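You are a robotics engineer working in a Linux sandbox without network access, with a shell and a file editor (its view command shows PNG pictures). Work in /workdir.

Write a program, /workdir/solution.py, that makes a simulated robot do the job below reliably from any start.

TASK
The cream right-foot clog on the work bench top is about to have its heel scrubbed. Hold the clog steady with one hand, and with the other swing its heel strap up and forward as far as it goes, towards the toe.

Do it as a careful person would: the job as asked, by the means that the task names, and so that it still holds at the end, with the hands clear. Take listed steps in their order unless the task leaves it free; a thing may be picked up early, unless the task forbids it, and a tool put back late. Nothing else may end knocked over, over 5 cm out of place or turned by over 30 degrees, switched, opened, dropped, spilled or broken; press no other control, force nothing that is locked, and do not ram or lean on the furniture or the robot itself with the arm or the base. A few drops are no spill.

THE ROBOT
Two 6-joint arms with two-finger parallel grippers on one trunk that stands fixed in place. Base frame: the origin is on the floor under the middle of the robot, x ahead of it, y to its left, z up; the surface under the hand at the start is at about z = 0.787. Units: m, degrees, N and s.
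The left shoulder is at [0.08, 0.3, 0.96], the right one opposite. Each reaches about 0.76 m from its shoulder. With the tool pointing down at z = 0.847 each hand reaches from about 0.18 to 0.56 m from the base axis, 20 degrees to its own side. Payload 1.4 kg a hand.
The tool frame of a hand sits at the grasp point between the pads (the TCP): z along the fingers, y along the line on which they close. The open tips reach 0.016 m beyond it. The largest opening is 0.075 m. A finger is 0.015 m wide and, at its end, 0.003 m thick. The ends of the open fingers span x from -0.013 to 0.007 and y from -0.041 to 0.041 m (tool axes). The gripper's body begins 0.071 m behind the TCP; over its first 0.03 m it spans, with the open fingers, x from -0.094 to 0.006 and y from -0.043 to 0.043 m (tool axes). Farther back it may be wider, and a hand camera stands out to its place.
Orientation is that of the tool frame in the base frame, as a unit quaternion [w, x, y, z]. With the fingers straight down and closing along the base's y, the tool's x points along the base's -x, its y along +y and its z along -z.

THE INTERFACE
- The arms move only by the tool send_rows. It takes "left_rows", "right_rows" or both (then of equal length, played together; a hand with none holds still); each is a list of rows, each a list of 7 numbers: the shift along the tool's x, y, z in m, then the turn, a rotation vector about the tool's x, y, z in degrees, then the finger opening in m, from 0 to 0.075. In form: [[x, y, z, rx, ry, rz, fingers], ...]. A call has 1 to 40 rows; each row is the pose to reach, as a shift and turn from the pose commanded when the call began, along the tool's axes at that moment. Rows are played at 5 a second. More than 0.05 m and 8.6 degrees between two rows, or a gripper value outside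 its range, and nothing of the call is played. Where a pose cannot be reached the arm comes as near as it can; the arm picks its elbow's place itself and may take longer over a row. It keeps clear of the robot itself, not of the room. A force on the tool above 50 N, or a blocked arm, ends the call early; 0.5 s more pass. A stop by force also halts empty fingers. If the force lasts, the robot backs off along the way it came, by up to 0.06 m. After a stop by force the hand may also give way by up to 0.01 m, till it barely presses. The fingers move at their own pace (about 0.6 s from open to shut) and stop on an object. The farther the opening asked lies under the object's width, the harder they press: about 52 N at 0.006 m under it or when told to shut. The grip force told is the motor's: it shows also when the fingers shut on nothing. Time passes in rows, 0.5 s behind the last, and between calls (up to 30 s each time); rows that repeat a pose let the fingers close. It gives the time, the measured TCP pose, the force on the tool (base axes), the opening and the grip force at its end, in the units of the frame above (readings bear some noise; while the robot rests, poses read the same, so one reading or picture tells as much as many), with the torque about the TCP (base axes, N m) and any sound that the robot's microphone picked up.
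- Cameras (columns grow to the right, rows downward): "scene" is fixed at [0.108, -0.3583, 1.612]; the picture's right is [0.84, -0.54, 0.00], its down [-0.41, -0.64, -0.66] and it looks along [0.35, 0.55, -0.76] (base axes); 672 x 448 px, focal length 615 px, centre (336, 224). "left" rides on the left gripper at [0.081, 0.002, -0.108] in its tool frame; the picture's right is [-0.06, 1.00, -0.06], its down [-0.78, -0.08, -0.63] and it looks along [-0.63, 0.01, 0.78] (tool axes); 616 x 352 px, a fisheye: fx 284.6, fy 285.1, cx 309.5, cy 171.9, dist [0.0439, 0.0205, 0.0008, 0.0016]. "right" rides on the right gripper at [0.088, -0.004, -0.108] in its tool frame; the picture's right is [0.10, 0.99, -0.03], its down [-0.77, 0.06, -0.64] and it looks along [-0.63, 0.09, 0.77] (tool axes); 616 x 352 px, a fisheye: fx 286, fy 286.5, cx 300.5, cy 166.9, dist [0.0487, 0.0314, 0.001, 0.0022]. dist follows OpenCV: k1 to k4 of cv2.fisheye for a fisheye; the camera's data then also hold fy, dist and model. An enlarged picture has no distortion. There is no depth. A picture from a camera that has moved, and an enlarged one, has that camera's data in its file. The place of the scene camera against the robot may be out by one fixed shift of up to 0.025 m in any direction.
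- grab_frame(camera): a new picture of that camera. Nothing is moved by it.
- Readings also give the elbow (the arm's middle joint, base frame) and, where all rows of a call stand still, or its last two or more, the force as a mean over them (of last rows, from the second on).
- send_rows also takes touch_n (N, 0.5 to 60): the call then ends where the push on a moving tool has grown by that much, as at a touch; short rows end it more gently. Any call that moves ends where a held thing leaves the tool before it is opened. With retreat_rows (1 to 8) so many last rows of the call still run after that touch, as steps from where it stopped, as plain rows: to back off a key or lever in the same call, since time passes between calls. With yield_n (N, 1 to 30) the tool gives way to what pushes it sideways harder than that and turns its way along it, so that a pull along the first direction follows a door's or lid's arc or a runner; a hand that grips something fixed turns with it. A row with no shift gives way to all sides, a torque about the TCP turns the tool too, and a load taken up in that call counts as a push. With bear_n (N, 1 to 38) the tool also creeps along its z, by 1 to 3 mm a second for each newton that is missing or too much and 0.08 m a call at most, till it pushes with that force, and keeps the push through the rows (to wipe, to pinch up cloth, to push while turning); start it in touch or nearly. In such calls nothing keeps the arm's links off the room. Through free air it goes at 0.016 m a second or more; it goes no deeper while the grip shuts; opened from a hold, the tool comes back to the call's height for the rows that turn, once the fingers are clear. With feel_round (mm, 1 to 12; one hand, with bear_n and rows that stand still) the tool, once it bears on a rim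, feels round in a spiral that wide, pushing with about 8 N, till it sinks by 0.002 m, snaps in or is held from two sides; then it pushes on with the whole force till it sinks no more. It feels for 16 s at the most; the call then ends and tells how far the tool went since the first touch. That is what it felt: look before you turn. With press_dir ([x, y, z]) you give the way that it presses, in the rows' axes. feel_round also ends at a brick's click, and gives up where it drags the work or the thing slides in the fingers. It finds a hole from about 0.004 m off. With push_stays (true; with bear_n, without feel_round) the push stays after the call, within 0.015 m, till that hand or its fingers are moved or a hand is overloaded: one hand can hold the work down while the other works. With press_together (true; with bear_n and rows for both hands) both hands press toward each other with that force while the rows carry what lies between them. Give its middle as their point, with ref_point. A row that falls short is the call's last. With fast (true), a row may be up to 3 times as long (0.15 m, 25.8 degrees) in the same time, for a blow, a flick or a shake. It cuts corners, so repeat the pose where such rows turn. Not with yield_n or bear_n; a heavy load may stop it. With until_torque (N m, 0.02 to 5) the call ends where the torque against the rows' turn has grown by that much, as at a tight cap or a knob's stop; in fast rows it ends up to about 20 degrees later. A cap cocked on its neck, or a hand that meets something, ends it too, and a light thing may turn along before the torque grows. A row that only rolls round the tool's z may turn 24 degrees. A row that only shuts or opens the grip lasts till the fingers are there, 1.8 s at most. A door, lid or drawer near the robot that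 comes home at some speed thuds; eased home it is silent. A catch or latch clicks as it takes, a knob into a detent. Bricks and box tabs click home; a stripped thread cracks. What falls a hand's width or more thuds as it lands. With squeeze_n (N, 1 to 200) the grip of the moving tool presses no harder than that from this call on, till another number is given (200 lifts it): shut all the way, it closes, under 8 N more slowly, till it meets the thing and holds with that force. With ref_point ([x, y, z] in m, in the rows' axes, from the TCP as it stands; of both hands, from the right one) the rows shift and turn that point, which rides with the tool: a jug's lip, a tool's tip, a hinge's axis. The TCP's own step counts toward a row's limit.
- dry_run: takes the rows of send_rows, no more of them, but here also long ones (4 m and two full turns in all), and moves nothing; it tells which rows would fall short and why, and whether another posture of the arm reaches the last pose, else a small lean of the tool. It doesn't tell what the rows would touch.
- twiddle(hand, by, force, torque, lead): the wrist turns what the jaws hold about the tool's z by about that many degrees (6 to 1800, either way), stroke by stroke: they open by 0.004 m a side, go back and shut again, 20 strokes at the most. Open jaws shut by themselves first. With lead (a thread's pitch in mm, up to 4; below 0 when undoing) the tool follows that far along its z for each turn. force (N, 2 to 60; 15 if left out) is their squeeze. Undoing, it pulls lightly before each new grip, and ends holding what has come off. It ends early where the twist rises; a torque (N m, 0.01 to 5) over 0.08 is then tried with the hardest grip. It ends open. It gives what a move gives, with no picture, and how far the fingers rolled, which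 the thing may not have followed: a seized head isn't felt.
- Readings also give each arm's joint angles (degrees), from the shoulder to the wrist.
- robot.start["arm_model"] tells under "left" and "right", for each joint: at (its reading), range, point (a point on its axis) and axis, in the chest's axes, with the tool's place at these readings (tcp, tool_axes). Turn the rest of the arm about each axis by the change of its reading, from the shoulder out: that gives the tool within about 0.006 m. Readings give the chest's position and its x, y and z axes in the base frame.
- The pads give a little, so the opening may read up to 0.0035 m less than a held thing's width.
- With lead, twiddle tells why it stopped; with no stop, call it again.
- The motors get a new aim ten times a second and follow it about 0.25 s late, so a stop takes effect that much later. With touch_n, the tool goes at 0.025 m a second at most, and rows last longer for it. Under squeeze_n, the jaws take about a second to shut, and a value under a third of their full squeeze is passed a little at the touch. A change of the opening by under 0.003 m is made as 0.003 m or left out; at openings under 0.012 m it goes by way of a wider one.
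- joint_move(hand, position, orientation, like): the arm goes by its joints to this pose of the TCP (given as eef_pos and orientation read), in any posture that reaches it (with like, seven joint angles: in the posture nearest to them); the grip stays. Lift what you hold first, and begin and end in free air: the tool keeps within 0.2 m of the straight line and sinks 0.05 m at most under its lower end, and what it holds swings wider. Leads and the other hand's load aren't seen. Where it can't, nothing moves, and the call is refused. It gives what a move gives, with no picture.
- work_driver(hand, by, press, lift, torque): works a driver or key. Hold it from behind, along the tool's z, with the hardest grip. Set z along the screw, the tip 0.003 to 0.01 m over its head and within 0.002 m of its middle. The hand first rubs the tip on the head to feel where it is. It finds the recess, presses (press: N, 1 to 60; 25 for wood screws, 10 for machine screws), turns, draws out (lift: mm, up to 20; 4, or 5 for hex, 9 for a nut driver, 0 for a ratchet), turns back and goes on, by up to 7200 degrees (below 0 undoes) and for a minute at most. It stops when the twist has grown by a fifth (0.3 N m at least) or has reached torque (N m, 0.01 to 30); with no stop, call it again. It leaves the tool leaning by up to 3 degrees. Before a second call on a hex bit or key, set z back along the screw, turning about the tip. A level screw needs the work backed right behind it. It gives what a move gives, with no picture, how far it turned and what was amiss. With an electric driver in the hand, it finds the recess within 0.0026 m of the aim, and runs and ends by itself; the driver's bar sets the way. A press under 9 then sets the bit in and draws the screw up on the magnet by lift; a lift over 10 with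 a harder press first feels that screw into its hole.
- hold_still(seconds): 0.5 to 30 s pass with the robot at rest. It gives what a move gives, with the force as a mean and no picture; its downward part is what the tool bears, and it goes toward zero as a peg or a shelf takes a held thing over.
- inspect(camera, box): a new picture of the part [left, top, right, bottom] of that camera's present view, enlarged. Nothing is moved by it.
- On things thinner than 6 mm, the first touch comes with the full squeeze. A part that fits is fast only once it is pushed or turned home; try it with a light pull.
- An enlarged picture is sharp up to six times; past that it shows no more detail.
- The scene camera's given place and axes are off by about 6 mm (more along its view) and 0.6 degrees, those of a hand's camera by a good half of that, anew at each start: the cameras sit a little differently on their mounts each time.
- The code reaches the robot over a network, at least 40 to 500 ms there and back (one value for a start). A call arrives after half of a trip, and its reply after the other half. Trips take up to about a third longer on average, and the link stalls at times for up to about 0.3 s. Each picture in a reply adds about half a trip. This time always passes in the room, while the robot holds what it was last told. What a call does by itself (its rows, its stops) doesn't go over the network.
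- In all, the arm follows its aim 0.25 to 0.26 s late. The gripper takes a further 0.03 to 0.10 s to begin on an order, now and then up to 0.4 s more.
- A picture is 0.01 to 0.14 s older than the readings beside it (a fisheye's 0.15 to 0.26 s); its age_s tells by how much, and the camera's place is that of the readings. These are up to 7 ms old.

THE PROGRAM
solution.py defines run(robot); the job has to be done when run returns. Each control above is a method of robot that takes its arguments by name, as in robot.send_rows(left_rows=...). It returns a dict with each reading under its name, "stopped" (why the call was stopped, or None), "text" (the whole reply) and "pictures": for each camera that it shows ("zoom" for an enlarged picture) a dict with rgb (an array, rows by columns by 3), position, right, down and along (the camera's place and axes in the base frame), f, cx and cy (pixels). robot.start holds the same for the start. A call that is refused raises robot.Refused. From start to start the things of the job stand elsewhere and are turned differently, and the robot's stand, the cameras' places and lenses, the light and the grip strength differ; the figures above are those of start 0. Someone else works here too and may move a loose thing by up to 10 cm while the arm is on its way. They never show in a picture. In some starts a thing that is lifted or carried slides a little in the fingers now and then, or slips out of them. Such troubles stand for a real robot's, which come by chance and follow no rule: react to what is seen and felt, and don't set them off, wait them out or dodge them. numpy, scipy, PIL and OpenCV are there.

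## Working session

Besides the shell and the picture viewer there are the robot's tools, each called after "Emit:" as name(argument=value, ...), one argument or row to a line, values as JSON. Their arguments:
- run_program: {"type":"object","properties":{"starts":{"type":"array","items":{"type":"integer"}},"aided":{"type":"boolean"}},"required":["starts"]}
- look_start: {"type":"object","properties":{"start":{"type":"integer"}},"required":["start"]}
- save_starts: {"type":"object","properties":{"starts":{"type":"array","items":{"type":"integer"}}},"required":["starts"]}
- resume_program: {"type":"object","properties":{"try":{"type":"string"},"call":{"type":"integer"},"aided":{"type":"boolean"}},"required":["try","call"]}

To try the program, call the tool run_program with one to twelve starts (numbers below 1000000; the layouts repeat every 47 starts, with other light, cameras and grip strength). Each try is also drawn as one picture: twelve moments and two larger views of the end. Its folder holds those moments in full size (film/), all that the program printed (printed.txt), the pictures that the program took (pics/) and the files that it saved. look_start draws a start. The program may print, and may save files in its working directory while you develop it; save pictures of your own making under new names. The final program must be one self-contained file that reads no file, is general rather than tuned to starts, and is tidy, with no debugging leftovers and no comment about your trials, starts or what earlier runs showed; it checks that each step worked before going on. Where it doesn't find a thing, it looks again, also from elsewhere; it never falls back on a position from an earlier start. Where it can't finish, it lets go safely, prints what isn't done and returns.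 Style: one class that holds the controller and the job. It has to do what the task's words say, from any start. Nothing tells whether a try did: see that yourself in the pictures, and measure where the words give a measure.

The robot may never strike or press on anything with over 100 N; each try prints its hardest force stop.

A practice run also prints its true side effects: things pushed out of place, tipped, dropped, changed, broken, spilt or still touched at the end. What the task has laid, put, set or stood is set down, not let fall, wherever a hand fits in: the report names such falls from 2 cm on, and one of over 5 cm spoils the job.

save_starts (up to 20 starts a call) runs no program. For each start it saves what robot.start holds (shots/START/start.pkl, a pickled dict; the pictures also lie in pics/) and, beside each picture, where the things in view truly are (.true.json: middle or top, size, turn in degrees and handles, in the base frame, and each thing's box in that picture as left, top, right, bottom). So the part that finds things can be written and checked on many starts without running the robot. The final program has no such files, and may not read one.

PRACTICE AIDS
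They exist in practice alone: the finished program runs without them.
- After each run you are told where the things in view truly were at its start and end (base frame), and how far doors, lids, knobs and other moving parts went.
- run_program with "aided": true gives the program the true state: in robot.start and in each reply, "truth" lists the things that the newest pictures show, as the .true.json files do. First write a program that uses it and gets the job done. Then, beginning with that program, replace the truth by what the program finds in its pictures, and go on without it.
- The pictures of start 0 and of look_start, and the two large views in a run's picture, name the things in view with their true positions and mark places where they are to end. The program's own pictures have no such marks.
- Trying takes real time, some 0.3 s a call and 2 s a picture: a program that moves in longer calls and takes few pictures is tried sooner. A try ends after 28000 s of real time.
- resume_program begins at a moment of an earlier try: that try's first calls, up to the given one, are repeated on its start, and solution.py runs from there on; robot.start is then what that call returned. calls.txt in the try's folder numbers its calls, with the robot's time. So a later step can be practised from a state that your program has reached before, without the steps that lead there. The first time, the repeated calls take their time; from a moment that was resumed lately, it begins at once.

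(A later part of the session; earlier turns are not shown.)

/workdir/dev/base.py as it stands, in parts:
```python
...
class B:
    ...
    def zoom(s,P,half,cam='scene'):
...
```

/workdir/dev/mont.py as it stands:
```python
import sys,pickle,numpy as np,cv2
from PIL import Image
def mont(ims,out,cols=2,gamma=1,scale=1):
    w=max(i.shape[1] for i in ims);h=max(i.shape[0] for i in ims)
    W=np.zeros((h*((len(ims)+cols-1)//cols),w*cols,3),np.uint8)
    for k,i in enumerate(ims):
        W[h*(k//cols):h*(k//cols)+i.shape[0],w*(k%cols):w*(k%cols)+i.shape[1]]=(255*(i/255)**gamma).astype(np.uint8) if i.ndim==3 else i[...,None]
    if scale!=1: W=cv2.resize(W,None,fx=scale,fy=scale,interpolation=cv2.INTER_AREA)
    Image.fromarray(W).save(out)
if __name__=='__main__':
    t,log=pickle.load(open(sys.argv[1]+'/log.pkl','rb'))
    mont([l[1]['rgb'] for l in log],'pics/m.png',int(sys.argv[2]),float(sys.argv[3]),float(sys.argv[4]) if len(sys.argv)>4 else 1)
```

View /workdir/pics/m.png

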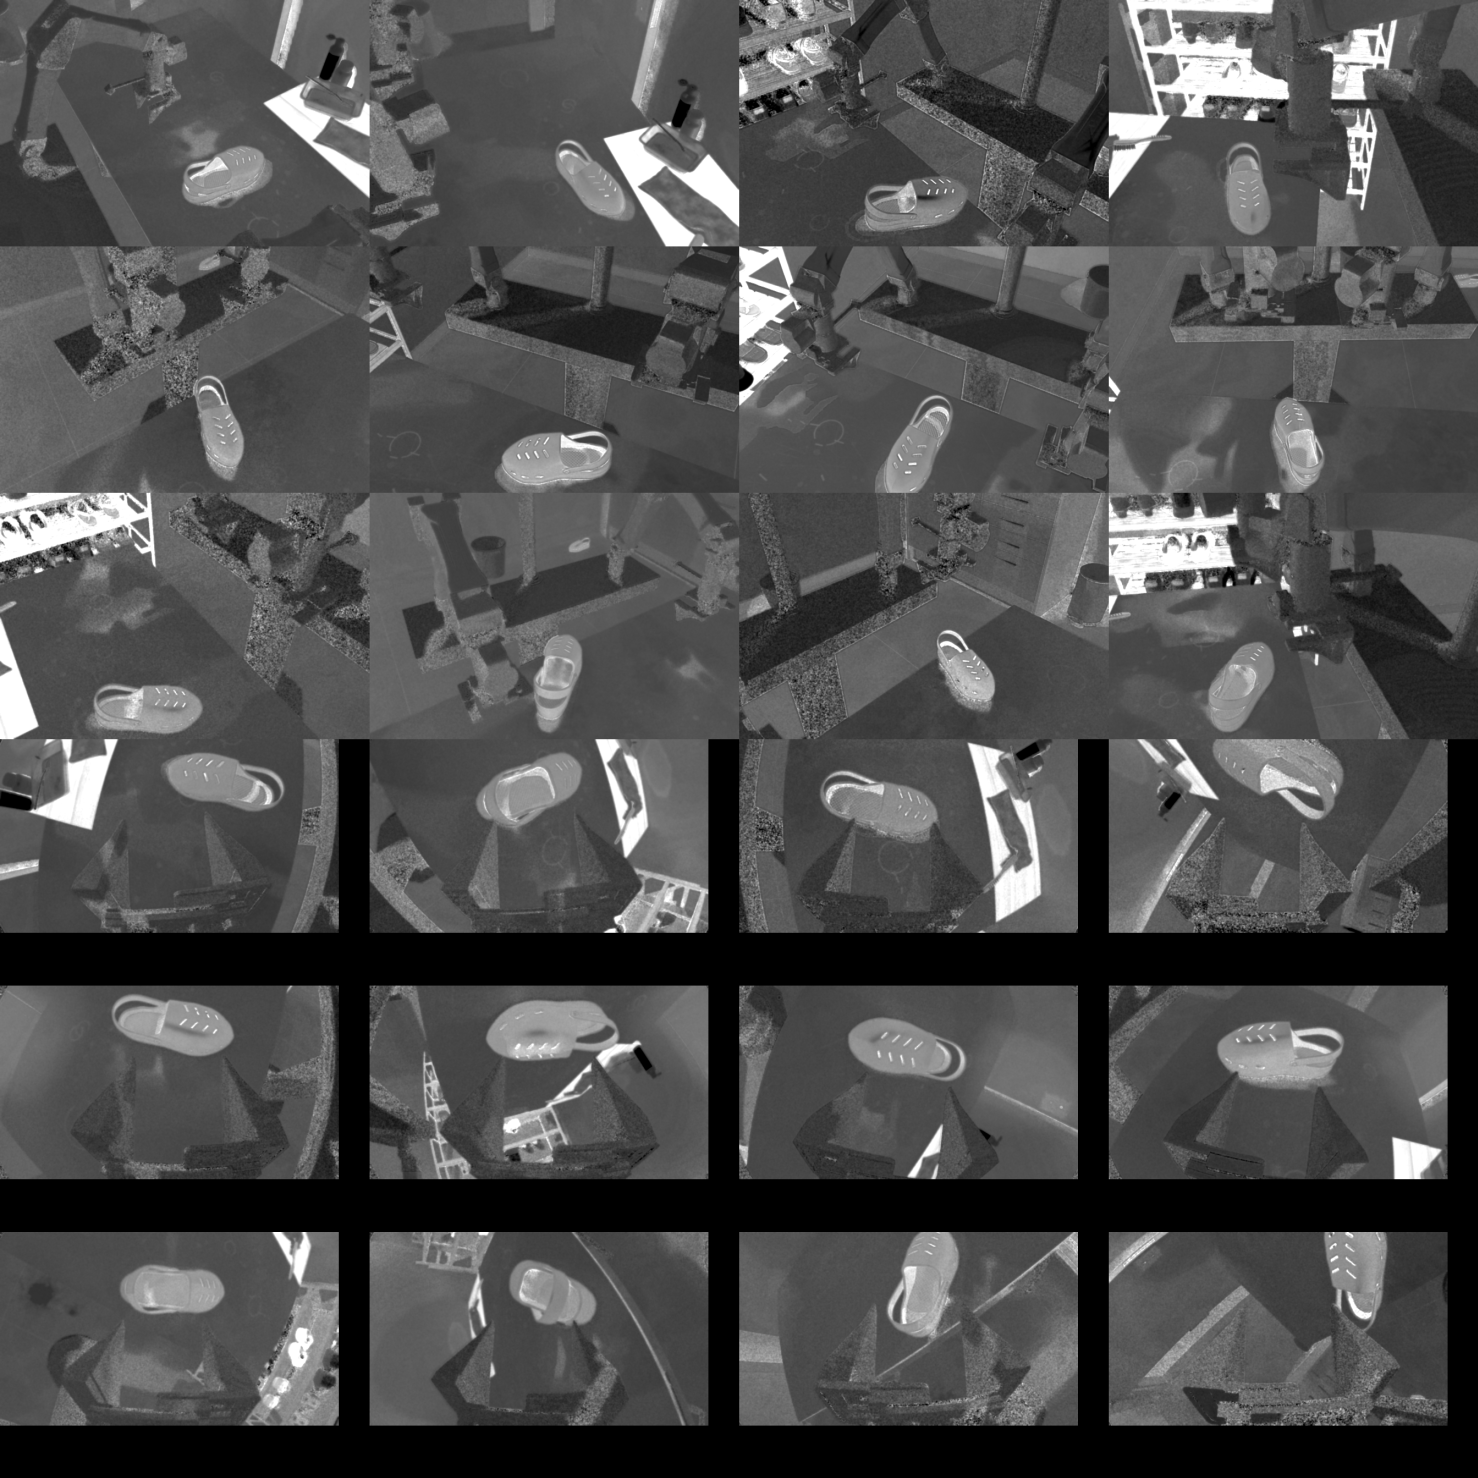

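```bash
cd /workdir && cat > dev/shape.py <<'E'
import numpy as np, cv2, pickle, json
from scipy.interpolate import CubicSpline, PchipInterpolator
from scipy.spatial.transform import Rotation as Rot
P0=dict(
 w=[0,17,31,39,42,46,51,50,40,22,0], yc=[0]*11, zb=[5,4,2,0,0,0,0,3,11,18,21],
 zr=[52,52,50,45,42,40,36,34,33,34,34],   # rim height of the sole/heel cup
 wb=[0.93],wt=[1.0],
 zt=[99,97,89,78,64,48,34], n=[2.8,2.8,2.6,2.4,2.3,2.2,2.2], wd=[1,1,1,1,1,1,1],
 collar=[-45,-31,-25,-22,-20],
 sr=[49,54,70,90,101,105,101,90,70,54,49], sw=[8.5,9.5,12], piv=[-25.3,54.7],
 slots=[[12,17,0.75,8],[34,17,0.75,8],[56,17,.75,7],[78,16,.75,5],[12,-17,-.75,8],[34,-17,-.75,8],[56,-17,-.75,7],[78,-16,-.75,5]], slw=[2.8])
P0={k:np.array(v,float) for k,v in P0.items()}
H=131.5
TK=np.linspace(0,np.pi,11)
SA=np.radians([-90,-62,-40,-24,-11,0,11,24,40,62,90])
def sp(v,t,k=TK): return CubicSpline(k,v)(t)
def dome(P,t,a):
    w,yc,zr=sp(P['w'],t),sp(P['yc'],t),sp(P['zr'],t)
    zt,n,wd=[sp(P[k],t,TK[4:]) for k in ('zt','n','wd')]
    r=(np.abs(np.cos(a))**n+np.abs(np.sin(a))**n)**(-1/n)
    return np.stack([-H*np.cos(t)+0*a,yc+w*wd*r*np.cos(a),zr+(zt-zr)*r*np.sin(a)],-1)
def top(P,x,y):
    t=np.arccos(-x/H); w,yc,zr=sp(P['w'],t),sp(P['yc'],t),sp(P['zr'],t)
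    zt,n,wd=[sp(P[k],t,TK[4:]) for k in ('zt','n','wd')]
    return zr+(zt-zr)*np.clip(1-np.abs((y-yc)/(w*wd))**n,0,1)**(1/n)
def grids(P,ang=22):
    t=np.linspace(0,np.pi,31)
    w,yc,zb,zr=[sp(P[k],t) for k in ('w','yc','zb','zr')]; x=-H*np.cos(t)
    ring=[(P['wb'][0],0),(1,.3),(1,.6),(P['wt'][0],1)]
    ring=ring+[(-a,b) for a,b in ring[::-1]]
    sole=np.stack([np.stack([x*(1-(1-abs(a))*0.3),yc+a*w,zb+b*(zr-zb)],-1) for a,b in ring],1)
    a=np.linspace(0,np.pi,21)[None]
    xc=CubicSpline([0,.25,.5,.75,1],P['collar'])(np.sin(a))
    t0=np.arccos(-xc/H); u=np.linspace(0,1,17)[:,None]
    d=dome(P,t0+(np.pi-t0)*u,a)
    sa=np.interp(np.linspace(0,10,31),np.arange(11),SA); r=sp(P['sr'],sa,SA)
    c=np.stack([-r*np.cos(sa),r*np.sin(sa),0*r],-1)
    hw=CubicSpline([0,50,105],P['sw'])(-c[:,0])
    tg=np.gradient(c,axis=0); nn=np.stack([-tg[:,1],tg[:,0],0*r],-1); nn/=np.linalg.norm(nn,axis=1)[:,None]
    st=np.stack([c+nn*1.8*a+hw[:,None]*b*np.array([0,0,1]) for a,b in ((1,-1),(1,1),(-1,1),(-1,-1))],1)
    st=st@Rot.from_euler('y',ang,degrees=True).as_matrix().T+[P['piv'][0],0,P['piv'][1]]
    return [sole,d,st]
def topo(gs):
    Q=[];o=0;part=[]
    for k,g in enumerate(gs):
        n,m=g.shape[:2]; I=o+np.arange(n*m).reshape(n,m); J=np.roll(I,-1,1)
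        Q.append(np.stack([I[:-1],I[1:],J[1:],J[:-1]],-1).reshape(-1,4)); o+=n*m; part+=[k]*(n*m)
    Q=np.concatenate(Q)
    E={}
    for f,q in enumerate(Q):
        for i in range(4): E.setdefault(tuple(sorted((q[i],q[(i+1)%4]))),[]).append(f)
    return Q,np.array([[*k,v[0],v[-1]] for k,v in E.items()]),np.array(part)
Q,E,PART=topo(grids(P0))
def slotpts(P):
    s=P['slots']; d=np.stack([-np.cos(s[:,2]),np.sin(s[:,2])],-1); n=np.stack([-d[:,1],d[:,0]],-1)
    out=[];inn=[]
    for a,nd,nn in ((1,1,0),(-1,-1,0),(.6,0,1),(-.6,0,1),(.6,0,-1),(-.6,0,-1)):
        c=s[:,:2]+d*s[:,3:]*a; o=d*nd+n*nn; e=c+o*P['slw'][0]; tg=np.stack([-o[:,1],o[:,0]],-1)
        f=lambda e: np.c_[e,top(P,e[:,0],e[:,1])]
        out.append(f(e-tg*.5)); inn.append(f(e+tg*.5))
    return np.concatenate(out),np.concatenate(inn)
def verts(P,ang=22):
    return np.concatenate([g.reshape(-1,3) for g in grids(P,ang)]+list(slotpts(P)))
NV=len(PART); NS=48
class View:
    def __init__(s,pic):
        s.pic=pic; s.rgb=pic['rgb']; s.h,s.w=s.rgb.shape[:2]
        s.R=np.stack([pic['right'],pic['down'],pic['along']]); u,_,v=np.linalg.svd(s.R); s.R=u@v
        s.pos=np.array(pic['position'])
        l=np.log(cv2.GaussianBlur(s.rgb.astype(np.float32),(0,0),0.7)+6)
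        s.Y=0.35*l[...,0]+0.65*l[...,1]-l[...,2]; s.L=l.mean(-1)
    def proj(s,X):
        p=s.pic
        if p.get('model')=='fisheye':
            r=np.hypot(X[...,0],X[...,1])+1e-9; th=np.arctan2(r,X[...,2]); k=p['dist']; t2=th*th
            m=th*(1+t2*(k[0]+t2*(k[1]+t2*(k[2]+t2*k[3]))))/r
        else: m=1/X[...,2]
        return np.stack([p['cx']+p['f']*m*X[...,0],p['cy']+p.get('fy',p['f'])*m*X[...,1]],-1)
def samp(I,uv): return cv2.remap(I,uv[...,0].astype(np.float32),uv[...,1].astype(np.float32),cv2.INTER_LINEAR,borderMode=cv2.BORDER_REPLICATE)
def contour(v,V,R,t):
    uv=v.proj(V@R.T+t); q=uv[Q]
    d1=q[:,2]-q[:,0]; d2=q[:,3]-q[:,1]; fr=(d1[:,0]*d2[:,1]-d1[:,1]*d2[:,0])>0
    mask=np.zeros((v.h*2,v.w*2),np.uint8)
    for p in np.round(q*32).astype(np.int32): cv2.fillConvexPoly(mask,p,1,8,4)
    e=E[(fr[E[:,2]]!=fr[E[:,3]])|(E[:,2]==E[:,3])]
    a,b=uv[e[:,0]],uv[e[:,1]]; m=(a+b)/2; d=b-a; ln=np.linalg.norm(d,axis=1)+1e-9; n=np.stack([d[:,1],-d[:,0]],-1)/ln[:,None]
    def at(p):
        p=np.round(p*2).astype(int); return mask[np.clip(p[:,1],0,2*v.h-1),np.clip(p[:,0],0,2*v.w-1)].astype(int)
    s=at(m-n*1.1)-at(m+n*1.1); ok=(s!=0)&(ln>1)
    e=e[ok,:2];n=n[ok]*s[ok,None];m=m[ok]; kind=np.zeros(len(e),int)
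    i=NV+np.arange(NS); j=i+NS; d=uv[j]-uv[i]; ns=np.stack([d[:,1],-d[:,0]],-1); ns/=np.linalg.norm(ns,axis=1)[:,None]
    S=((V[i]+V[j])/2).reshape(6,8,3); N=np.cross(S[0]-S[1],S[2]+S[3]-S[4]-S[5]); N/=np.linalg.norm(N,axis=1)[:,None]
    c=-R.T@t-S.mean(0); vis=np.tile((N*c).sum(1)/np.linalg.norm(c,axis=1)>0.4,6)
    e=np.r_[e,np.c_[i,j][vis]]; n=np.r_[n,-ns[vis]]; m=np.r_[m,((uv[i]+uv[j])/2)[vis]]; kind=np.r_[kind,np.ones(vis.sum(),int)]
    ok=(m[:,0]>3)&(m[:,0]<v.w-4)&(m[:,1]>3)&(m[:,1]<v.h-4)
    return e[ok],m[ok],n[ok],kind[ok],mask
def search(v,m,n,kind,rng):
    d=np.arange(-rng-2,rng+2.01,0.5); tg=np.stack([-n[:,1],n[:,0]],-1)
    Y=0;L=0
    for o in (-1,0,1):
        uv=m[:,None]+n[:,None]*d[None,:,None]+tg[:,None]*o*np.where(kind==0,1.5,.5)[:,None,None]
        Y=Y+samp(v.Y,uv)/3; L=L+samp(v.L,uv)/3
    I=np.exp(L)
    sy=((Y[:,:-8]+Y[:,1:-7]+Y[:,2:-6]+Y[:,3:-5])-(Y[:,5:-3]+Y[:,6:-2]+Y[:,7:-1]+Y[:,8:]))/4
    sl=(I[:,6:-2]-I[:,2:-6])/I.mean(1,keepdims=True)
    sc=np.where(kind[:,None]==0,sy+0.25*np.abs(sl)*np.clip(sy/0.04+0.3,0,1),0.3*sl+0.3*sy)
    d=d[4:-4]; k=np.argmax(sc*(1-0.4*(d/rng)**2),1); ok=(k>0)&(k<len(d)-1); k=np.clip(k,1,len(d)-2); r=np.arange(len(k))
    a,b,c=sc[r,k-1],sc[r,k],sc[r,k+1]
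    return d[k]+0.5*np.clip(0.5*(a-c)/np.minimum(a-2*b+c,-1e-6),-1,1), np.clip((b-0.03)/0.07,0,1)*ok
def posejac(v,X,n,R,t):
    Xc=X@R.T+t; u0=v.proj(Xc); G=np.stack([((v.proj(Xc+e*0.1)-u0)*n).sum(1)/0.1 for e in np.eye(3)],1)
    return np.c_[np.cross(Xc-(R@[0,0,50]+t),G),G],G
def upd(R,t,x):
    c=R@[0,0,50]+t; R2=Rot.from_rotvec(x[:3]).as_matrix()@R
    return R2,c+x[3:6]-R2@[0,0,50]
def refine(v,V,R,t,R0,sig,rngs=(16,12,8,6,4,4,3,3),slots=True):
    for rng in rngs:
        e,m,n,kind,_=contour(v,V,R,t)
        if len(e)<10: break
        d,w=search(v,m,n,kind,rng)
        if rng>6 or not slots: w=w*(kind==0)
        J,_=posejac(v,V[e].mean(1),n,R,t)
        x=np.zeros(6)
        for it in range(5):
            ww=w/(1+((d-J@x)/(0.25*rng))**2)/(0.3*rng)**2
            A=J.T@(J*ww[:,None])+np.diag([1/sig**2]*3+[1e-3]*3); b=J.T@(ww*d); b[:3]+=Rot.from_matrix(R0@R.T).as_rotvec()/sig**2
            x=np.linalg.solve(A,b)
        R,t=upd(R,t,x)
    return R,t,float(np.mean((w*(np.abs(d)<1.5))[kind==0]))
def draw(v,V,R,t,size=440):
    e,m,n,kind,mask=contour(v,V,R,t); uv=v.proj(V@R.T+t)
    lo,hi=uv.min(0)-8,uv.max(0)+8; k=size/(hi-lo).max(); 
    g=(255*(v.rgb/255)**0.75).astype(np.uint8)
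    im=cv2.warpAffine(g,np.array([[k,0,-k*lo[0]],[0,k,-k*lo[1]]]),(size,size),flags=cv2.INTER_CUBIC)
    for p,kk in zip(m,kind): cv2.circle(im,tuple(np.round((p-lo)*k*16).astype(int)),20,(255,0,0) if kk==0 else (0,255,255),-1,cv2.LINE_AA,4)
    return im
def init(v,truth,V):
    t={x['name']:x for x in truth}; c=t['clog']; s=c['size'][0]/263
    if 'right heel strap' in t: ax=t['right heel strap']['axis']; y2=np.degrees(np.arctan2(-ax[0],ax[1])); yaw=c['yaw']+((y2-c['yaw']+180)%360-180)/2
    else: yaw=c['yaw']
    Rw=Rot.from_euler('z',yaw,degrees=True).as_matrix(); o=np.array([*c['centre'][:2],c['foot_top_z'][0]])
    R=v.R@Rw; tt=v.R@(o-v.pos)/s; v.true=(R.copy(),tt.copy()); v.s=s
    for it in range(2):
        mask=contour(v,V,R,tt)[4][::2,::2].astype(np.float32)
        ring=cv2.dilate(mask,np.ones((31,31)))-mask
        bg=np.percentile(v.Y[ring>0],35); F=np.clip((v.Y-bg)/0.15,0,1)*(v.Y-bg<0.5)-0.5
        k=70; sc=cv2.matchTemplate(np.pad(F.astype(np.float32),k),mask,cv2.TM_CCORR); iy,ix=np.unravel_index(sc.argmax(),sc.shape)
        cc=R@[0,0,50]+tt; u0=v.proj(cc); J=np.stack([(v.proj(cc+np.cross(e,cc)*1e-3)-u0)/1e-3 for e in np.eye(3)],1)
        dR=Rot.from_rotvec(np.linalg.pinv(J)@[ix-k,iy-k]).as_matrix()
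        if v.pic.get('model'): R=dR@R; tt=dR@tt
        else: tt=tt+dR@cc-cc
    return R,tt
E
cat > dev/fit0.py <<'E'
from shape import *
from mont import mont
V=verts(P0); views=[]
for s in [0, 47, 141, 2, 49, 96, 143, 12, 59, 106, 153]:
    r=pickle.load(open(f'/workdir/runs/005_start{s}/zoom.pkl','rb')); v=View(r['pictures']['zoom']); v.truth=r['truth']; v.sig=0.012; v.name=f'z{s}'; views.append(v)
for s in (30,0,27):
    for k,(r,p,c) in enumerate(pickle.load(open(f'/workdir/runs/007_start{s}/log.pkl','rb'))[1]):
        v=View(p); v.truth=r['truth']; v.sig=0.07; v.name=f'h{s}_{k}_{c}'; v.read=r; views.append(v)
for s in range(60):
    v=View(pickle.load(open(f'/workdir/shots/{s}/start.pkl','rb'))['pictures']['scene']); v.truth=json.load(open(f'/workdir/shots/{s}/pics/000_scene.true.json'))['things']; v.sig=.012; v.name=f's{s}'; views.append(v)
for v in views:
    R,t=init(v,v.truth,V); v.Rm,v.t,v.q=refine(v,V,R,t,v.true[0],v.sig,slots=False,rngs=(16,12,12,8,8,6,6) if v.name[0]!='s' else (8,6,4,4))
print(np.round([v.q for v in views],2))
pickle.dump(views,open('/workdir/dev/views.pkl','wb'))
mont([draw(v,V,v.Rm,v.t) for v in [views[i] for i in (0,1,3,4,5,8,11,15,16,19,22,24)]],'/workdir/pics/m.png',4)
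E
cd dev && time python3 fit0.py
```

```text
[0.4  0.47 0.5  0.4  0.5  0.38 0.46 0.39 0.51 0.42 0.4  0.71 0.49 0.59
 0.75 0.68 0.63 0.64 0.49 0.55 0.61 0.5  0.51 0.79 0.63 0.55 0.42 0.62
 0.68 0.44 0.74 0.66 0.69 0.33 0.45 0.46 0.57 0.47 0.57 0.55 0.75 0.67
 0.49 0.59 0.5  0.62 0.58 0.65 0.6  0.47 0.5  0.59 0.44 0.69 0.6  0.57
 0.76 0.68 0.71 0.77 0.49 0.71 0.47 0.6  0.61 0.69 0.67 0.62 0.54 0.5
 0.68 0.67 0.55 0.54 0.57 0.67 0.57 0.58 0.63 0.69 0.55 0.74 0.56 0.7
 0.61 0.54 0.54 0.59 0.77 0.71 0.74 0.66 0.58 0.66 0.61 0.68 0.84 0.6
 0.63 0.74 0.66 0.54 0.59 0.42 0.66 0.68 0.44 0.64 0.79 0.69 0.68 0.59
 0.62 0.56 0.73 0.69 0.74 0.67 0.69 0.81]
real	0m7.720s
user	0m6.360s
sys	0m1.482s
```

View /workdir/pics/m.png

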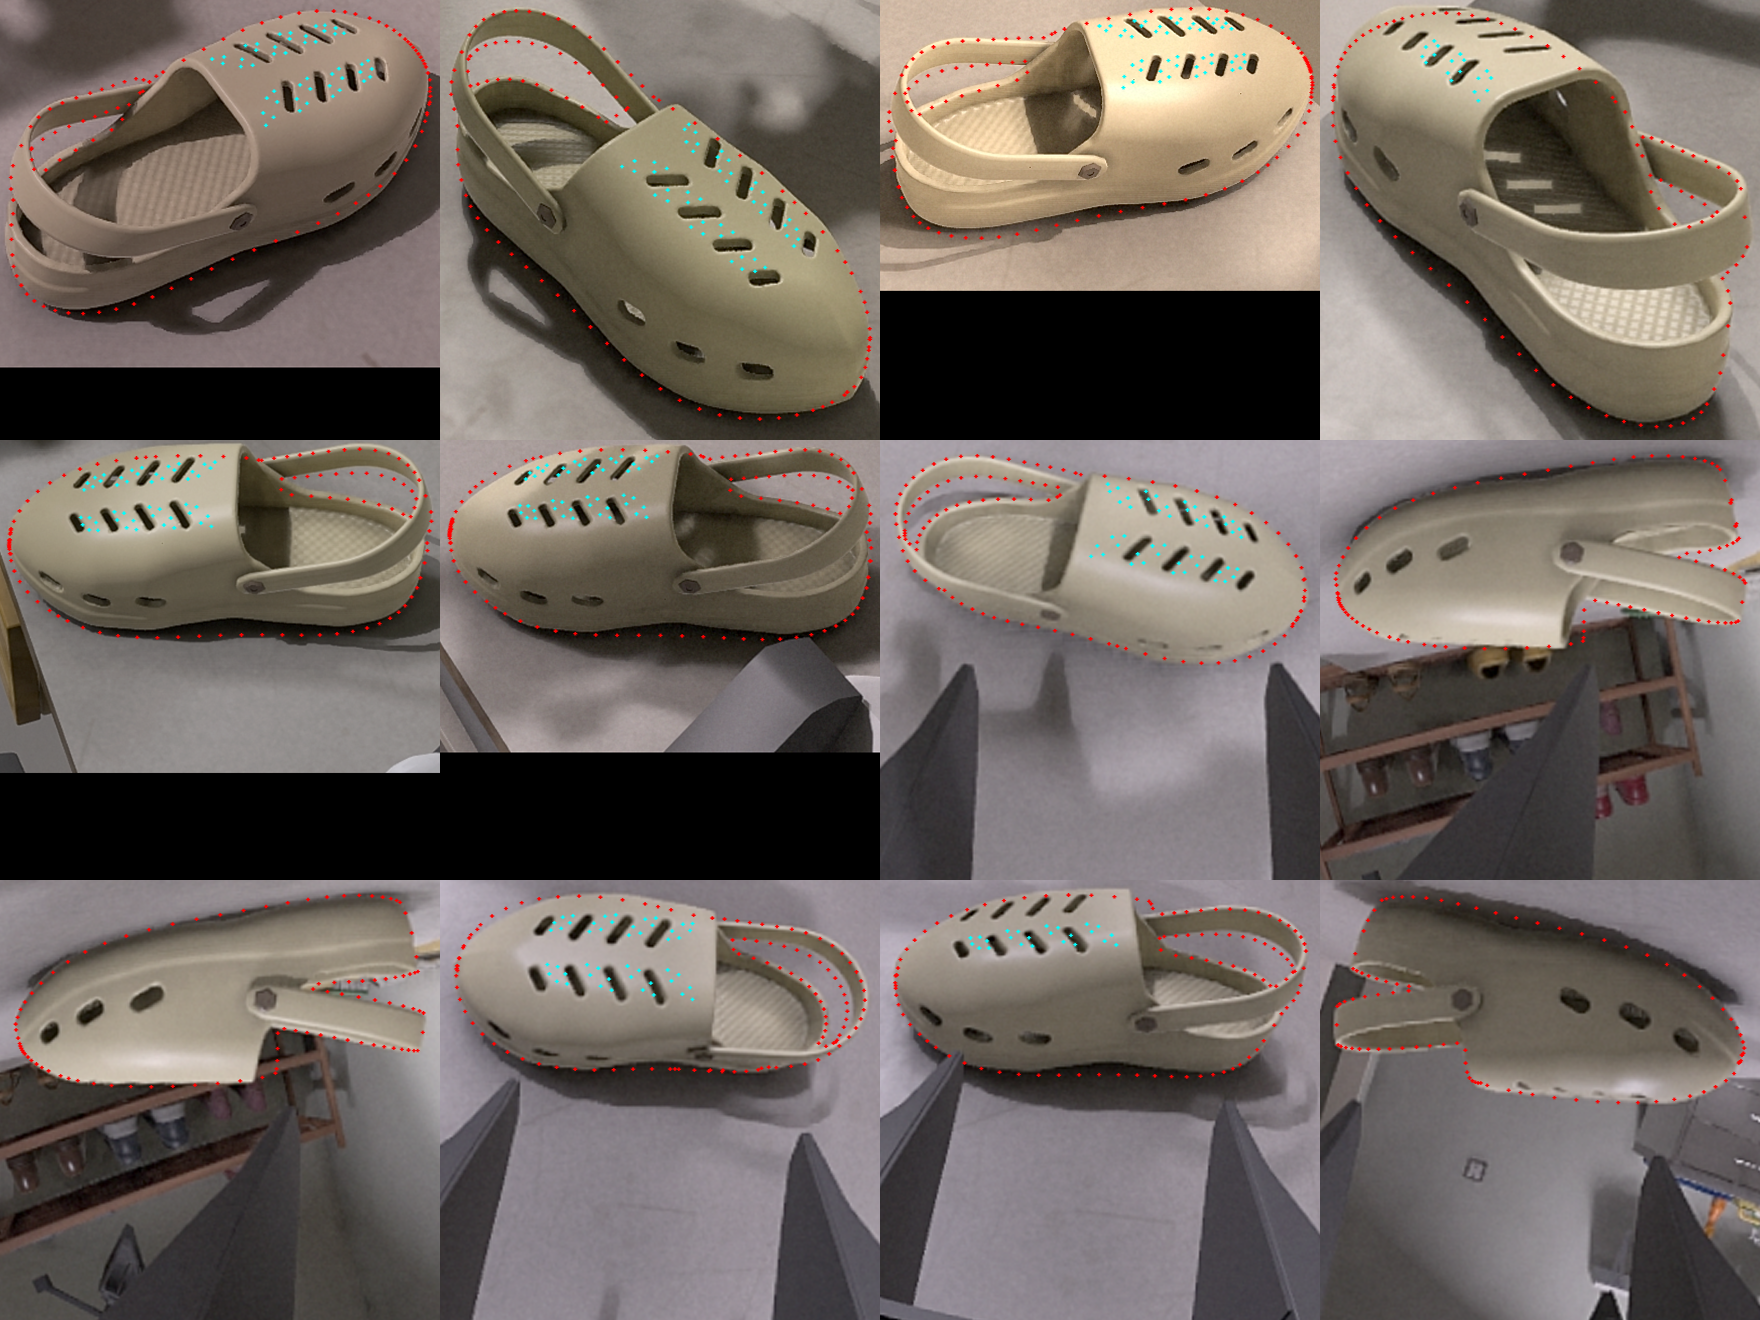

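```bash
cd /workdir/dev && cat > fit1.py <<'E'
from shape import *
from mont import mont
import sys
views=pickle.load(open('views.pkl','rb'))
P={k:v.copy() for k,v in P0.items()}; P['slots'][:,0]+=13; P['collar']=np.array([-50,-28,-18,-13,-11.]); P['slots'][:,2]*=1.15; P['slots'][:,3]-=1
keys=list(P); pack=lambda P:np.concatenate([P[k].ravel() for k in keys])
def unpack(x):
    o=0;Pn={}
    for k in keys: Pn[k]=x[o:o+P0[k].size].reshape(P0[k].shape); o+=P0[k].size
    return Pn
S={k:np.full(P0[k].shape,2.) for k in keys}
S['w'][[0,-1]]=1e-3; S['wb'][:]=.03;S['wt'][:]=.03;S['n'][:]=.15;S['wd'][:]=.02;S['slots'][:,2]=.1;S['piv'][:]=.02; S['sw'][:]=1; S['zr'][5:]=0.7
sig=pack(S); x0=pack(P); x=x0.copy(); N=len(x)
def cons(V):
    b=V[:NV][PART<2]; return np.array([b[:,1].max()+b[:,1].min(),b[:,1].max()-b[:,1].min()-104.2,b[:,2].min(),b[:,2].max()-99.1])
for it in range(30):
    rng=[8,8,8,6,6,6,6,6,5,5,5,4,4,4,4][it] if it<15 else 3
    V=verts(unpack(x)); Vs=[verts(unpack(x+1e-3*np.eye(N)[i])) for i in range(N)]; dV=np.stack([(u-V)/1e-3 for u in Vs],-1)
    c0=cons(V); Jc=np.stack([(cons(u)-c0)/1e-3 for u in Vs],-1)
    A=np.diag(1/sig**2)+Jc.T@Jc*100; b=(x0-x)/sig**2-Jc.T@c0*100; back=[]; res=[]
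    for v in views:
        rr=rng if v.name[0]!='s' else max(3,rng*.6)
        v.Rm,v.t,v.q=refine(v,V,v.Rm,v.t,v.true[0],v.sig,rngs=(rr,)*2 if it%5 else (10,6,rr,rr),slots=it>3)
        if it>8 and v.q<0.6: back.append(None); continue
        e,m,n,kind,_=contour(v,V,v.Rm,v.t); d,w=search(v,m,n,kind,rr)
        if it<=3: w=w*(kind==0)
        J,G=posejac(v,V[e].mean(1),n,v.Rm,v.t); K=np.einsum('ic,icp->ip',G@v.Rm,dV[e].mean(1))
        ww=w/(1+(d/(0.25*rr))**2)/(0.3*rr)**2; res.append(d[w>.5])
        D=J.T@(J*ww[:,None])+np.diag([4/v.sig**2]*3+[1e-3]*3); g=J.T@(ww*d); g[:3]+=4*Rot.from_matrix(v.true[0]@v.Rm.T).as_rotvec()/v.sig**2
        C=K.T@(J*ww[:,None]); Di=np.linalg.inv(D)
        A+=K.T@(K*ww[:,None])-C@Di@C.T; b+=K.T@(ww*d)-C@Di@g; back.append((Di,g,C))
    dx=np.linalg.solve(A+np.diag(1/sig**2),b); x+=dx
    for v,bk in zip(views,back):
        if bk: v.Rm,v.t=upd(v.Rm,v.t,bk[0]@(bk[1]-bk[2].T@dx))
    if it%5==4: print(it,np.median(np.abs(np.concatenate(res))).round(3),np.mean([v.q for v in views]).round(3),c0.round(1))
P=unpack(x); V=verts(P)
np.set_printoptions(suppress=True,linewidth=150)
for k in keys: print(k,P[k].round(2).tolist())
print(np.round([v.q for v in views],2))
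pickle.dump((P,views),open('fit.pkl','wb'))
mont([draw(v,V,v.Rm,v.t) for v in [views[i] for i in (0,1,3,4,5,8,11,15,16,19,22,24)]],'/workdir/pics/m.png',4)
E
time python3 fit1.py
```

```text
4 0.669 0.779 [-0.1  0.2  0.   0. ]
9 0.38 0.803 [0.  0.1 0.  0. ]
14 0.358 0.808 [0.  0.1 0.  0.1]
19 0.343 0.812 [0.  0.1 0.  0.1]
24 0.343 0.814 [0.  0.1 0.  0.1]
29 0.341 0.814 [0.  0.1 0.1 0.1]
w [-0.0, 19.36, 32.88, 39.38, 40.01, 44.08, 51.61, 48.01, 35.0, 16.07, -0.0]
yc [0.88, 0.16, 0.18, 0.16, -0.99, -2.18, -0.52, 1.88, 3.35, 2.75, 0.06]
zb [6.51, 5.06, 2.33, 2.82, 1.97, 2.48, 1.5, 0.58, 8.98, 15.87, 18.65]
zr [50.0, 50.49, 47.09, 45.92, 45.99, 40.12, 36.13, 33.89, 33.51, 33.29, 33.78]
wb [0.9]
wt [0.88]
zt [101.84, 97.22, 86.64, 76.81, 66.4, 50.01, 32.32]
n [2.88, 3.54, 3.41, 2.97, 2.04, 2.04, 2.15]
wd [1.01, 1.03, 0.98, 0.99, 0.99, 1.01, 1.0]
collar [-49.88, -28.69, -18.06, -12.46, -9.85]
sr [46.68, 51.05, 70.48, 92.05, 102.77, 105.21, 100.62, 87.72, 64.53, 46.45, 41.84]
sw [7.71, 7.76, 9.69]
piv [-25.3, 54.69]
slots [[22.78, 18.38, 1.04, 7.64], [43.95, 18.42, 1.04, 7.61], [65.01, 18.51, 1.03, 6.55], [84.84, 18.5, 1.02, 4.41], [22.74, -14.16, -1.04, 7.61], [43.85, -14.1, -1.04, 7.61], [65.0, -14.09, -1.03, 6.46], [84.82, -14.03, -1.03, 4.56]]
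slw [2.75]
[0.79 0.83 0.89 0.76 0.83 0.8  0.78 0.73 0.83 0.79 0.82 0.9  0.91 0.87 0.83 0.77 0.63 0.76 0.79 0.89 0.92 0.9  0.89 0.88 0.8  0.82 0.81 0.94 0.92
 0.74 0.88 0.92 0.71 0.33 0.54 0.45 0.61 0.59 0.74 0.77 0.82 0.75 0.53 0.56 0.83 0.85 0.84 0.88 0.74 0.42 0.63 0.66 0.9  0.85 0.92 0.72 0.9  0.86
 0.92 0.72 0.75 0.97 0.83 0.84 0.83 0.77 0.94 0.79 0.86 0.91 0.79 0.83 0.91 0.93 0.81 0.97 0.77 0.82 0.8  0.76 0.81 0.79 0.83 0.92 0.69 0.89 0.9
 0.82 0.93 0.84 0.84 0.89 0.88 0.85 0.81 0.91 0.98 0.87 0.81 0.84 0.87 0.84 0.85 0.83 0.87 0.9  0.66 0.81 0.94 0.87 0.9  0.88 0.8  0.91 0.84 0.81
 0.9  0.8  0.83 0.87]
real	0m55.214s
user	1m22.918s
sys	0m0.683s
```

View /workdir/pics/m.png

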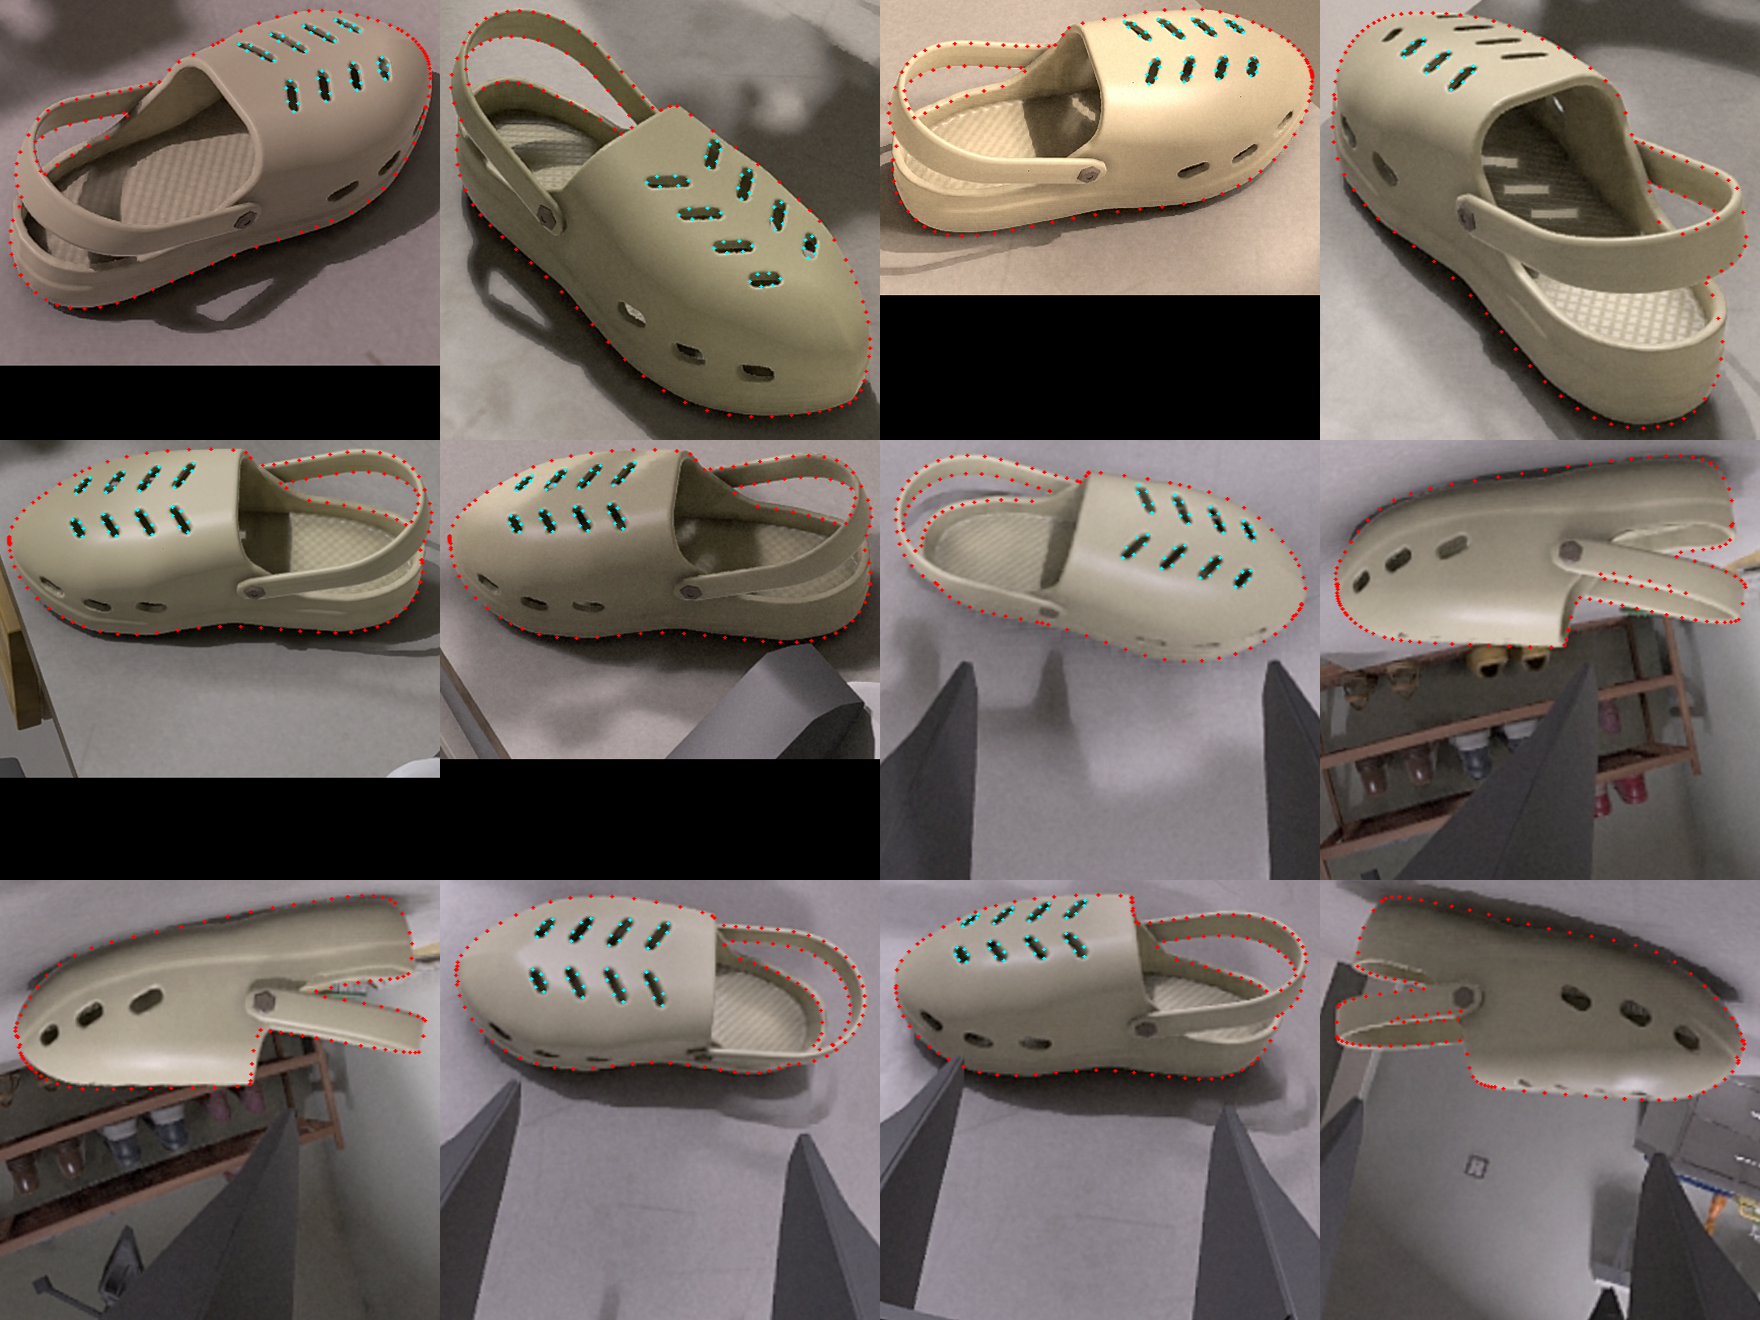

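```bash
cd /workdir/dev
python3 - <<'E'
from shape import *
np.set_printoptions(suppress=True,linewidth=150,precision=1)
P,views=pickle.load(open('fit.pkl','rb'))
S=[]
for v in views:
    R0,t0=v.true; Rw=v.R.T@R0  # clog->world
    cam_true=Rw@(-v.Rm.T@v.t)*v.s*1000; cam_read=Rw@(-R0.T@t0)*v.s*1000
    dR=(Rw@v.Rm.T)@v.R
    rv=Rot.from_matrix(dR).as_rotvec(degrees=True)
    if v.name[0]=='h':
        if v.q<0.72: continue
        h=v.name.split('_')[-1]; rel=(np.array(v.read[h+'_eef_pos'])-v.pos)*1000
        print(v.name,'%.2f'%v.q,'rot',rv,'tcp err',cam_true+dR@rel-cam_read-rel,np.array(v.read[h+'_joint angles'])[[0,1,3,4,5,6]].round())
    else:
        c=R0@[0,0,50]+t0; c2=v.Rm@[0,0,50]+v.t
        S.append([*rv,*(v.R.T@(c2-c)*v.s*1000),(np.linalg.norm(c2)/np.linalg.norm(c)-1)*100])
S=np.array(S); print(S[:11]); print(S[11:].mean(0),S[11:].std(0),np.abs(S[11:]).max(0))
E
```

```text
h30_0_left 0.90 rot [-0.3  3.5 -0.3] tcp err [  9.  -11.3  -9.5] [-14.  24.  84.  58.  41. 100.]
h30_1_left 0.91 rot [ 3.6  4.4 -0.7] tcp err [  7.5   9.6 -14.3] [ 41.  32.  66.  67. 123. -46.]
h30_2_left 0.87 rot [ 1.6  4.1 -1. ] tcp err [  1.   -1.4 -18.5] [ 11.   4. 105.  36.  78. -61.]
h30_3_left 0.83 rot [-0.3  3.8  0.4] tcp err [13.5 -8.9 -6.8] [-19.  58.  59.  44.  21. 103.]
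h30_4_left 0.77 rot [ 2.   4.6 -1.8] tcp err [ 12.2 -16.9  -3. ] [-17.  43.  64.  49.  34. -77.]
h30_6_left 0.76 rot [1.5 3.7 0.5] tcp err [  5.  -10.6 -18.9] [  0.   0. 136.  -8.  56. -51.]
h30_7_left 0.79 rot [ 4.4  3.6 -0.7] tcp err [ 18.1   5.8 -18.3] [ 46.  20. 130. -23. 137. -60.]
h30_8_right 0.89 rot [-3.  -2.6  0.2] tcp err [-1.4  2.3 -2. ] [ 18.  35.  70.  45.  51. 112.]
h30_9_right 0.92 rot [-2.5 -2.5  0.3] tcp err [-3.1  2.7  0.3] [ 36.  27.  79.  36.  84. 108.]
h30_10_right 0.90 rot [-2.1 -2.2  1.2] tcp err [-5.2  4.8  5.9] [ 48.  25.  85.  29. 104. -50.]
h30_11_right 0.89 rot [-3.2 -2.7  0.2] tcp err [-2.4  5.1 -4.9] [  8.  59.  59.  40.  21. 114.]
h30_12_right 0.88 rot [-1.1 -2.5  0.5] tcp err [-1.7 -0.1 -0. ] [ 13.  37.  74.  40.  42. -68.]
h30_13_right 0.80 rot [-2.2 -2.9  0.2] tcp err [-2.3  5.2  4.3] [ 10.  34.  92.  15.  33. -53.]
h30_14_right 0.82 rot [-2.1 -2.5  0.1] tcp err [-6.7  3.7  6.2] [ 46.  20. 121. -23. 100. -41.]
h30_15_right 0.81 rot [-1.9 -1.6  0.4] tcp err [-11.    5.    1.3] [ 66.  60.  67.   7. 156. -66.]
h0_0_left 0.94 rot [-0.8  1.7 -1. ] tcp err [2.2 0.  3.5] [  1.  45.  47.  70.  55. 113.]
h0_1_left 0.92 rot [-0.3  2.4 -1. ] tcp err [ 1.5  4.4 -3.3] [ 37.  26.  60.  77.  97. -61.]
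h0_2_left 0.74 rot [ 0.8  2.8 -0.8] tcp err [ 2.3  6.3 -6.1] [ 61.  34.  72.  68. 132. -44.]
h0_3_left 0.88 rot [-0.3  1.5 -2.3] tcp err [ 0.2  7.  -5.5] [ 36.  -7. 122.  24.  95. -50.]
h0_4_left 0.92 rot [-1.4  1.2 -0.8] tcp err [1.3 2.8 0.5] [ 14.  36.  54.  79.  63. -79.]
h0_11_right 0.74 rot [-0.1  0.5 -0.7] tcp err [ -4.6 -11.5  -5.7] [ 40.   3. 109.  31.  95. -37.]
h0_12_right 0.77 rot [-0.9  2.1  0.2] tcp err [5.5 0.9 4.9] [-3. 50. 78. 59. 19. 81.]
h0_13_right 0.82 rot [-1.2  2.1 -1.5] tcp err [-3.8 -5.6 -3.8] [  1.  27.  88.  54.  37. -81.]
h0_14_right 0.75 rot [-2.   2.7 -1.4] tcp err [-4.  -1.5 -2.6] [ -4.  24. 110.  29.  27. -76.]
h27_0_left 0.83 rot [1.2 2.4 2.1] tcp err [-1.   7.8  1.9] [  36.   37.   57.   52.   97. -112.]
h27_1_left 0.85 rot [1.1 1.3 1.7] tcp err [-0.1  3.8  4.1] [  53.   46.   62.   38.  133. -105.]
h27_2_left 0.84 rot [0.7 5.1 2.2] tcp err [-3.8 10.2  0.8] [ 6. 51. 62. 34. 36. 60.]
h27_3_left 0.88 rot [0.2 4.6 1.9] tcp err [ 3.4 14.8 -3.2] [  18.   47.   48.   54.   62. -113.]
h27_4_left 0.74 rot [-0.2  5.1 -0.5] tcp err [12.5 25.2  0.3] [   4.   35.  106.  -15.   36. -109.]
h27_8_right 0.90 rot [-1.5 -1.6  0.4] tcp err [-5.8 -3.3  4.8] [ -4.  41.  60.  77.  35. 113.]
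h27_9_right 0.85 rot [ 0.7 -1.8  0.3] tcp err [-9.4  3.4 11. ] [  43.   26.   94.   22.  128. -108.]
h27_10_right 0.92 rot [-0.7 -1.8  0.7] tcp err [ 0.5 -5.   8.2] [  8.  44.  45.  58.  84. -17.]
h27_11_right 0.72 rot [-0.8 -2.   0. ] tcp err [-3.8 -0.6 11.2] [  6.  45.  46.  46.  56. -91.]
h27_12_right 0.90 rot [-0.8 -2.   0.8] tcp err [ 2.5 -2.1  3.9] [ -9.  57.  41.  45.  39. -65.]
h27_13_right 0.86 rot [-1.  -1.8  2.2] tcp err [9.5 2.9 3.7] [-12.  55.  58.  26.  32. -50.]
h27_14_right 0.92 rot [-1.5 -1.8 -0.4] tcp err [-2.2 -2.1  8.1] [  2.  29.  96.  10.  48. -24.]
[[  0.3  -0.2  -0.5 -21.3 -11.5 -16.3   0. ]
 [  0.3  -0.1   0.    5.4   1.2  -6.4   0.3]
 [ -0.2   0.1  -0.6   0.2  14.3 -17.    1.1]
 [  0.3   0.   -0.2  15.2  -1.8  -3.   -0.4]
 [  0.    0.    0.3  -5.9  10.9 -19.4   2.5]
 [ -0.4  -0.4   0.3  -7.1  11.5  -8.6   1.1]
 [ -0.4   0.    0.5 -10.7   7.   -8.5   1.6]
 [  0.5  -0.2   0.4  13.5  -3.6  -3.7  -0.8]
 [ -0.1  -0.1   0.3 -15.3   9.5 -26.9   1.5]
 [  0.1  -0.   -0.1  11.    1.5 -15.8   1. ]
 [ -0.1   0.3  -0.1 -22.2  -1.  -15.5   2.9]]
[  0.    0.   -0.   -0.3   1.1 -12.3   1.1] [ 0.2  0.2  0.4 12.   9.8  7.5  1.2] [ 0.5  0.8  1.  29.4 20.9 29.9  3.7]
```

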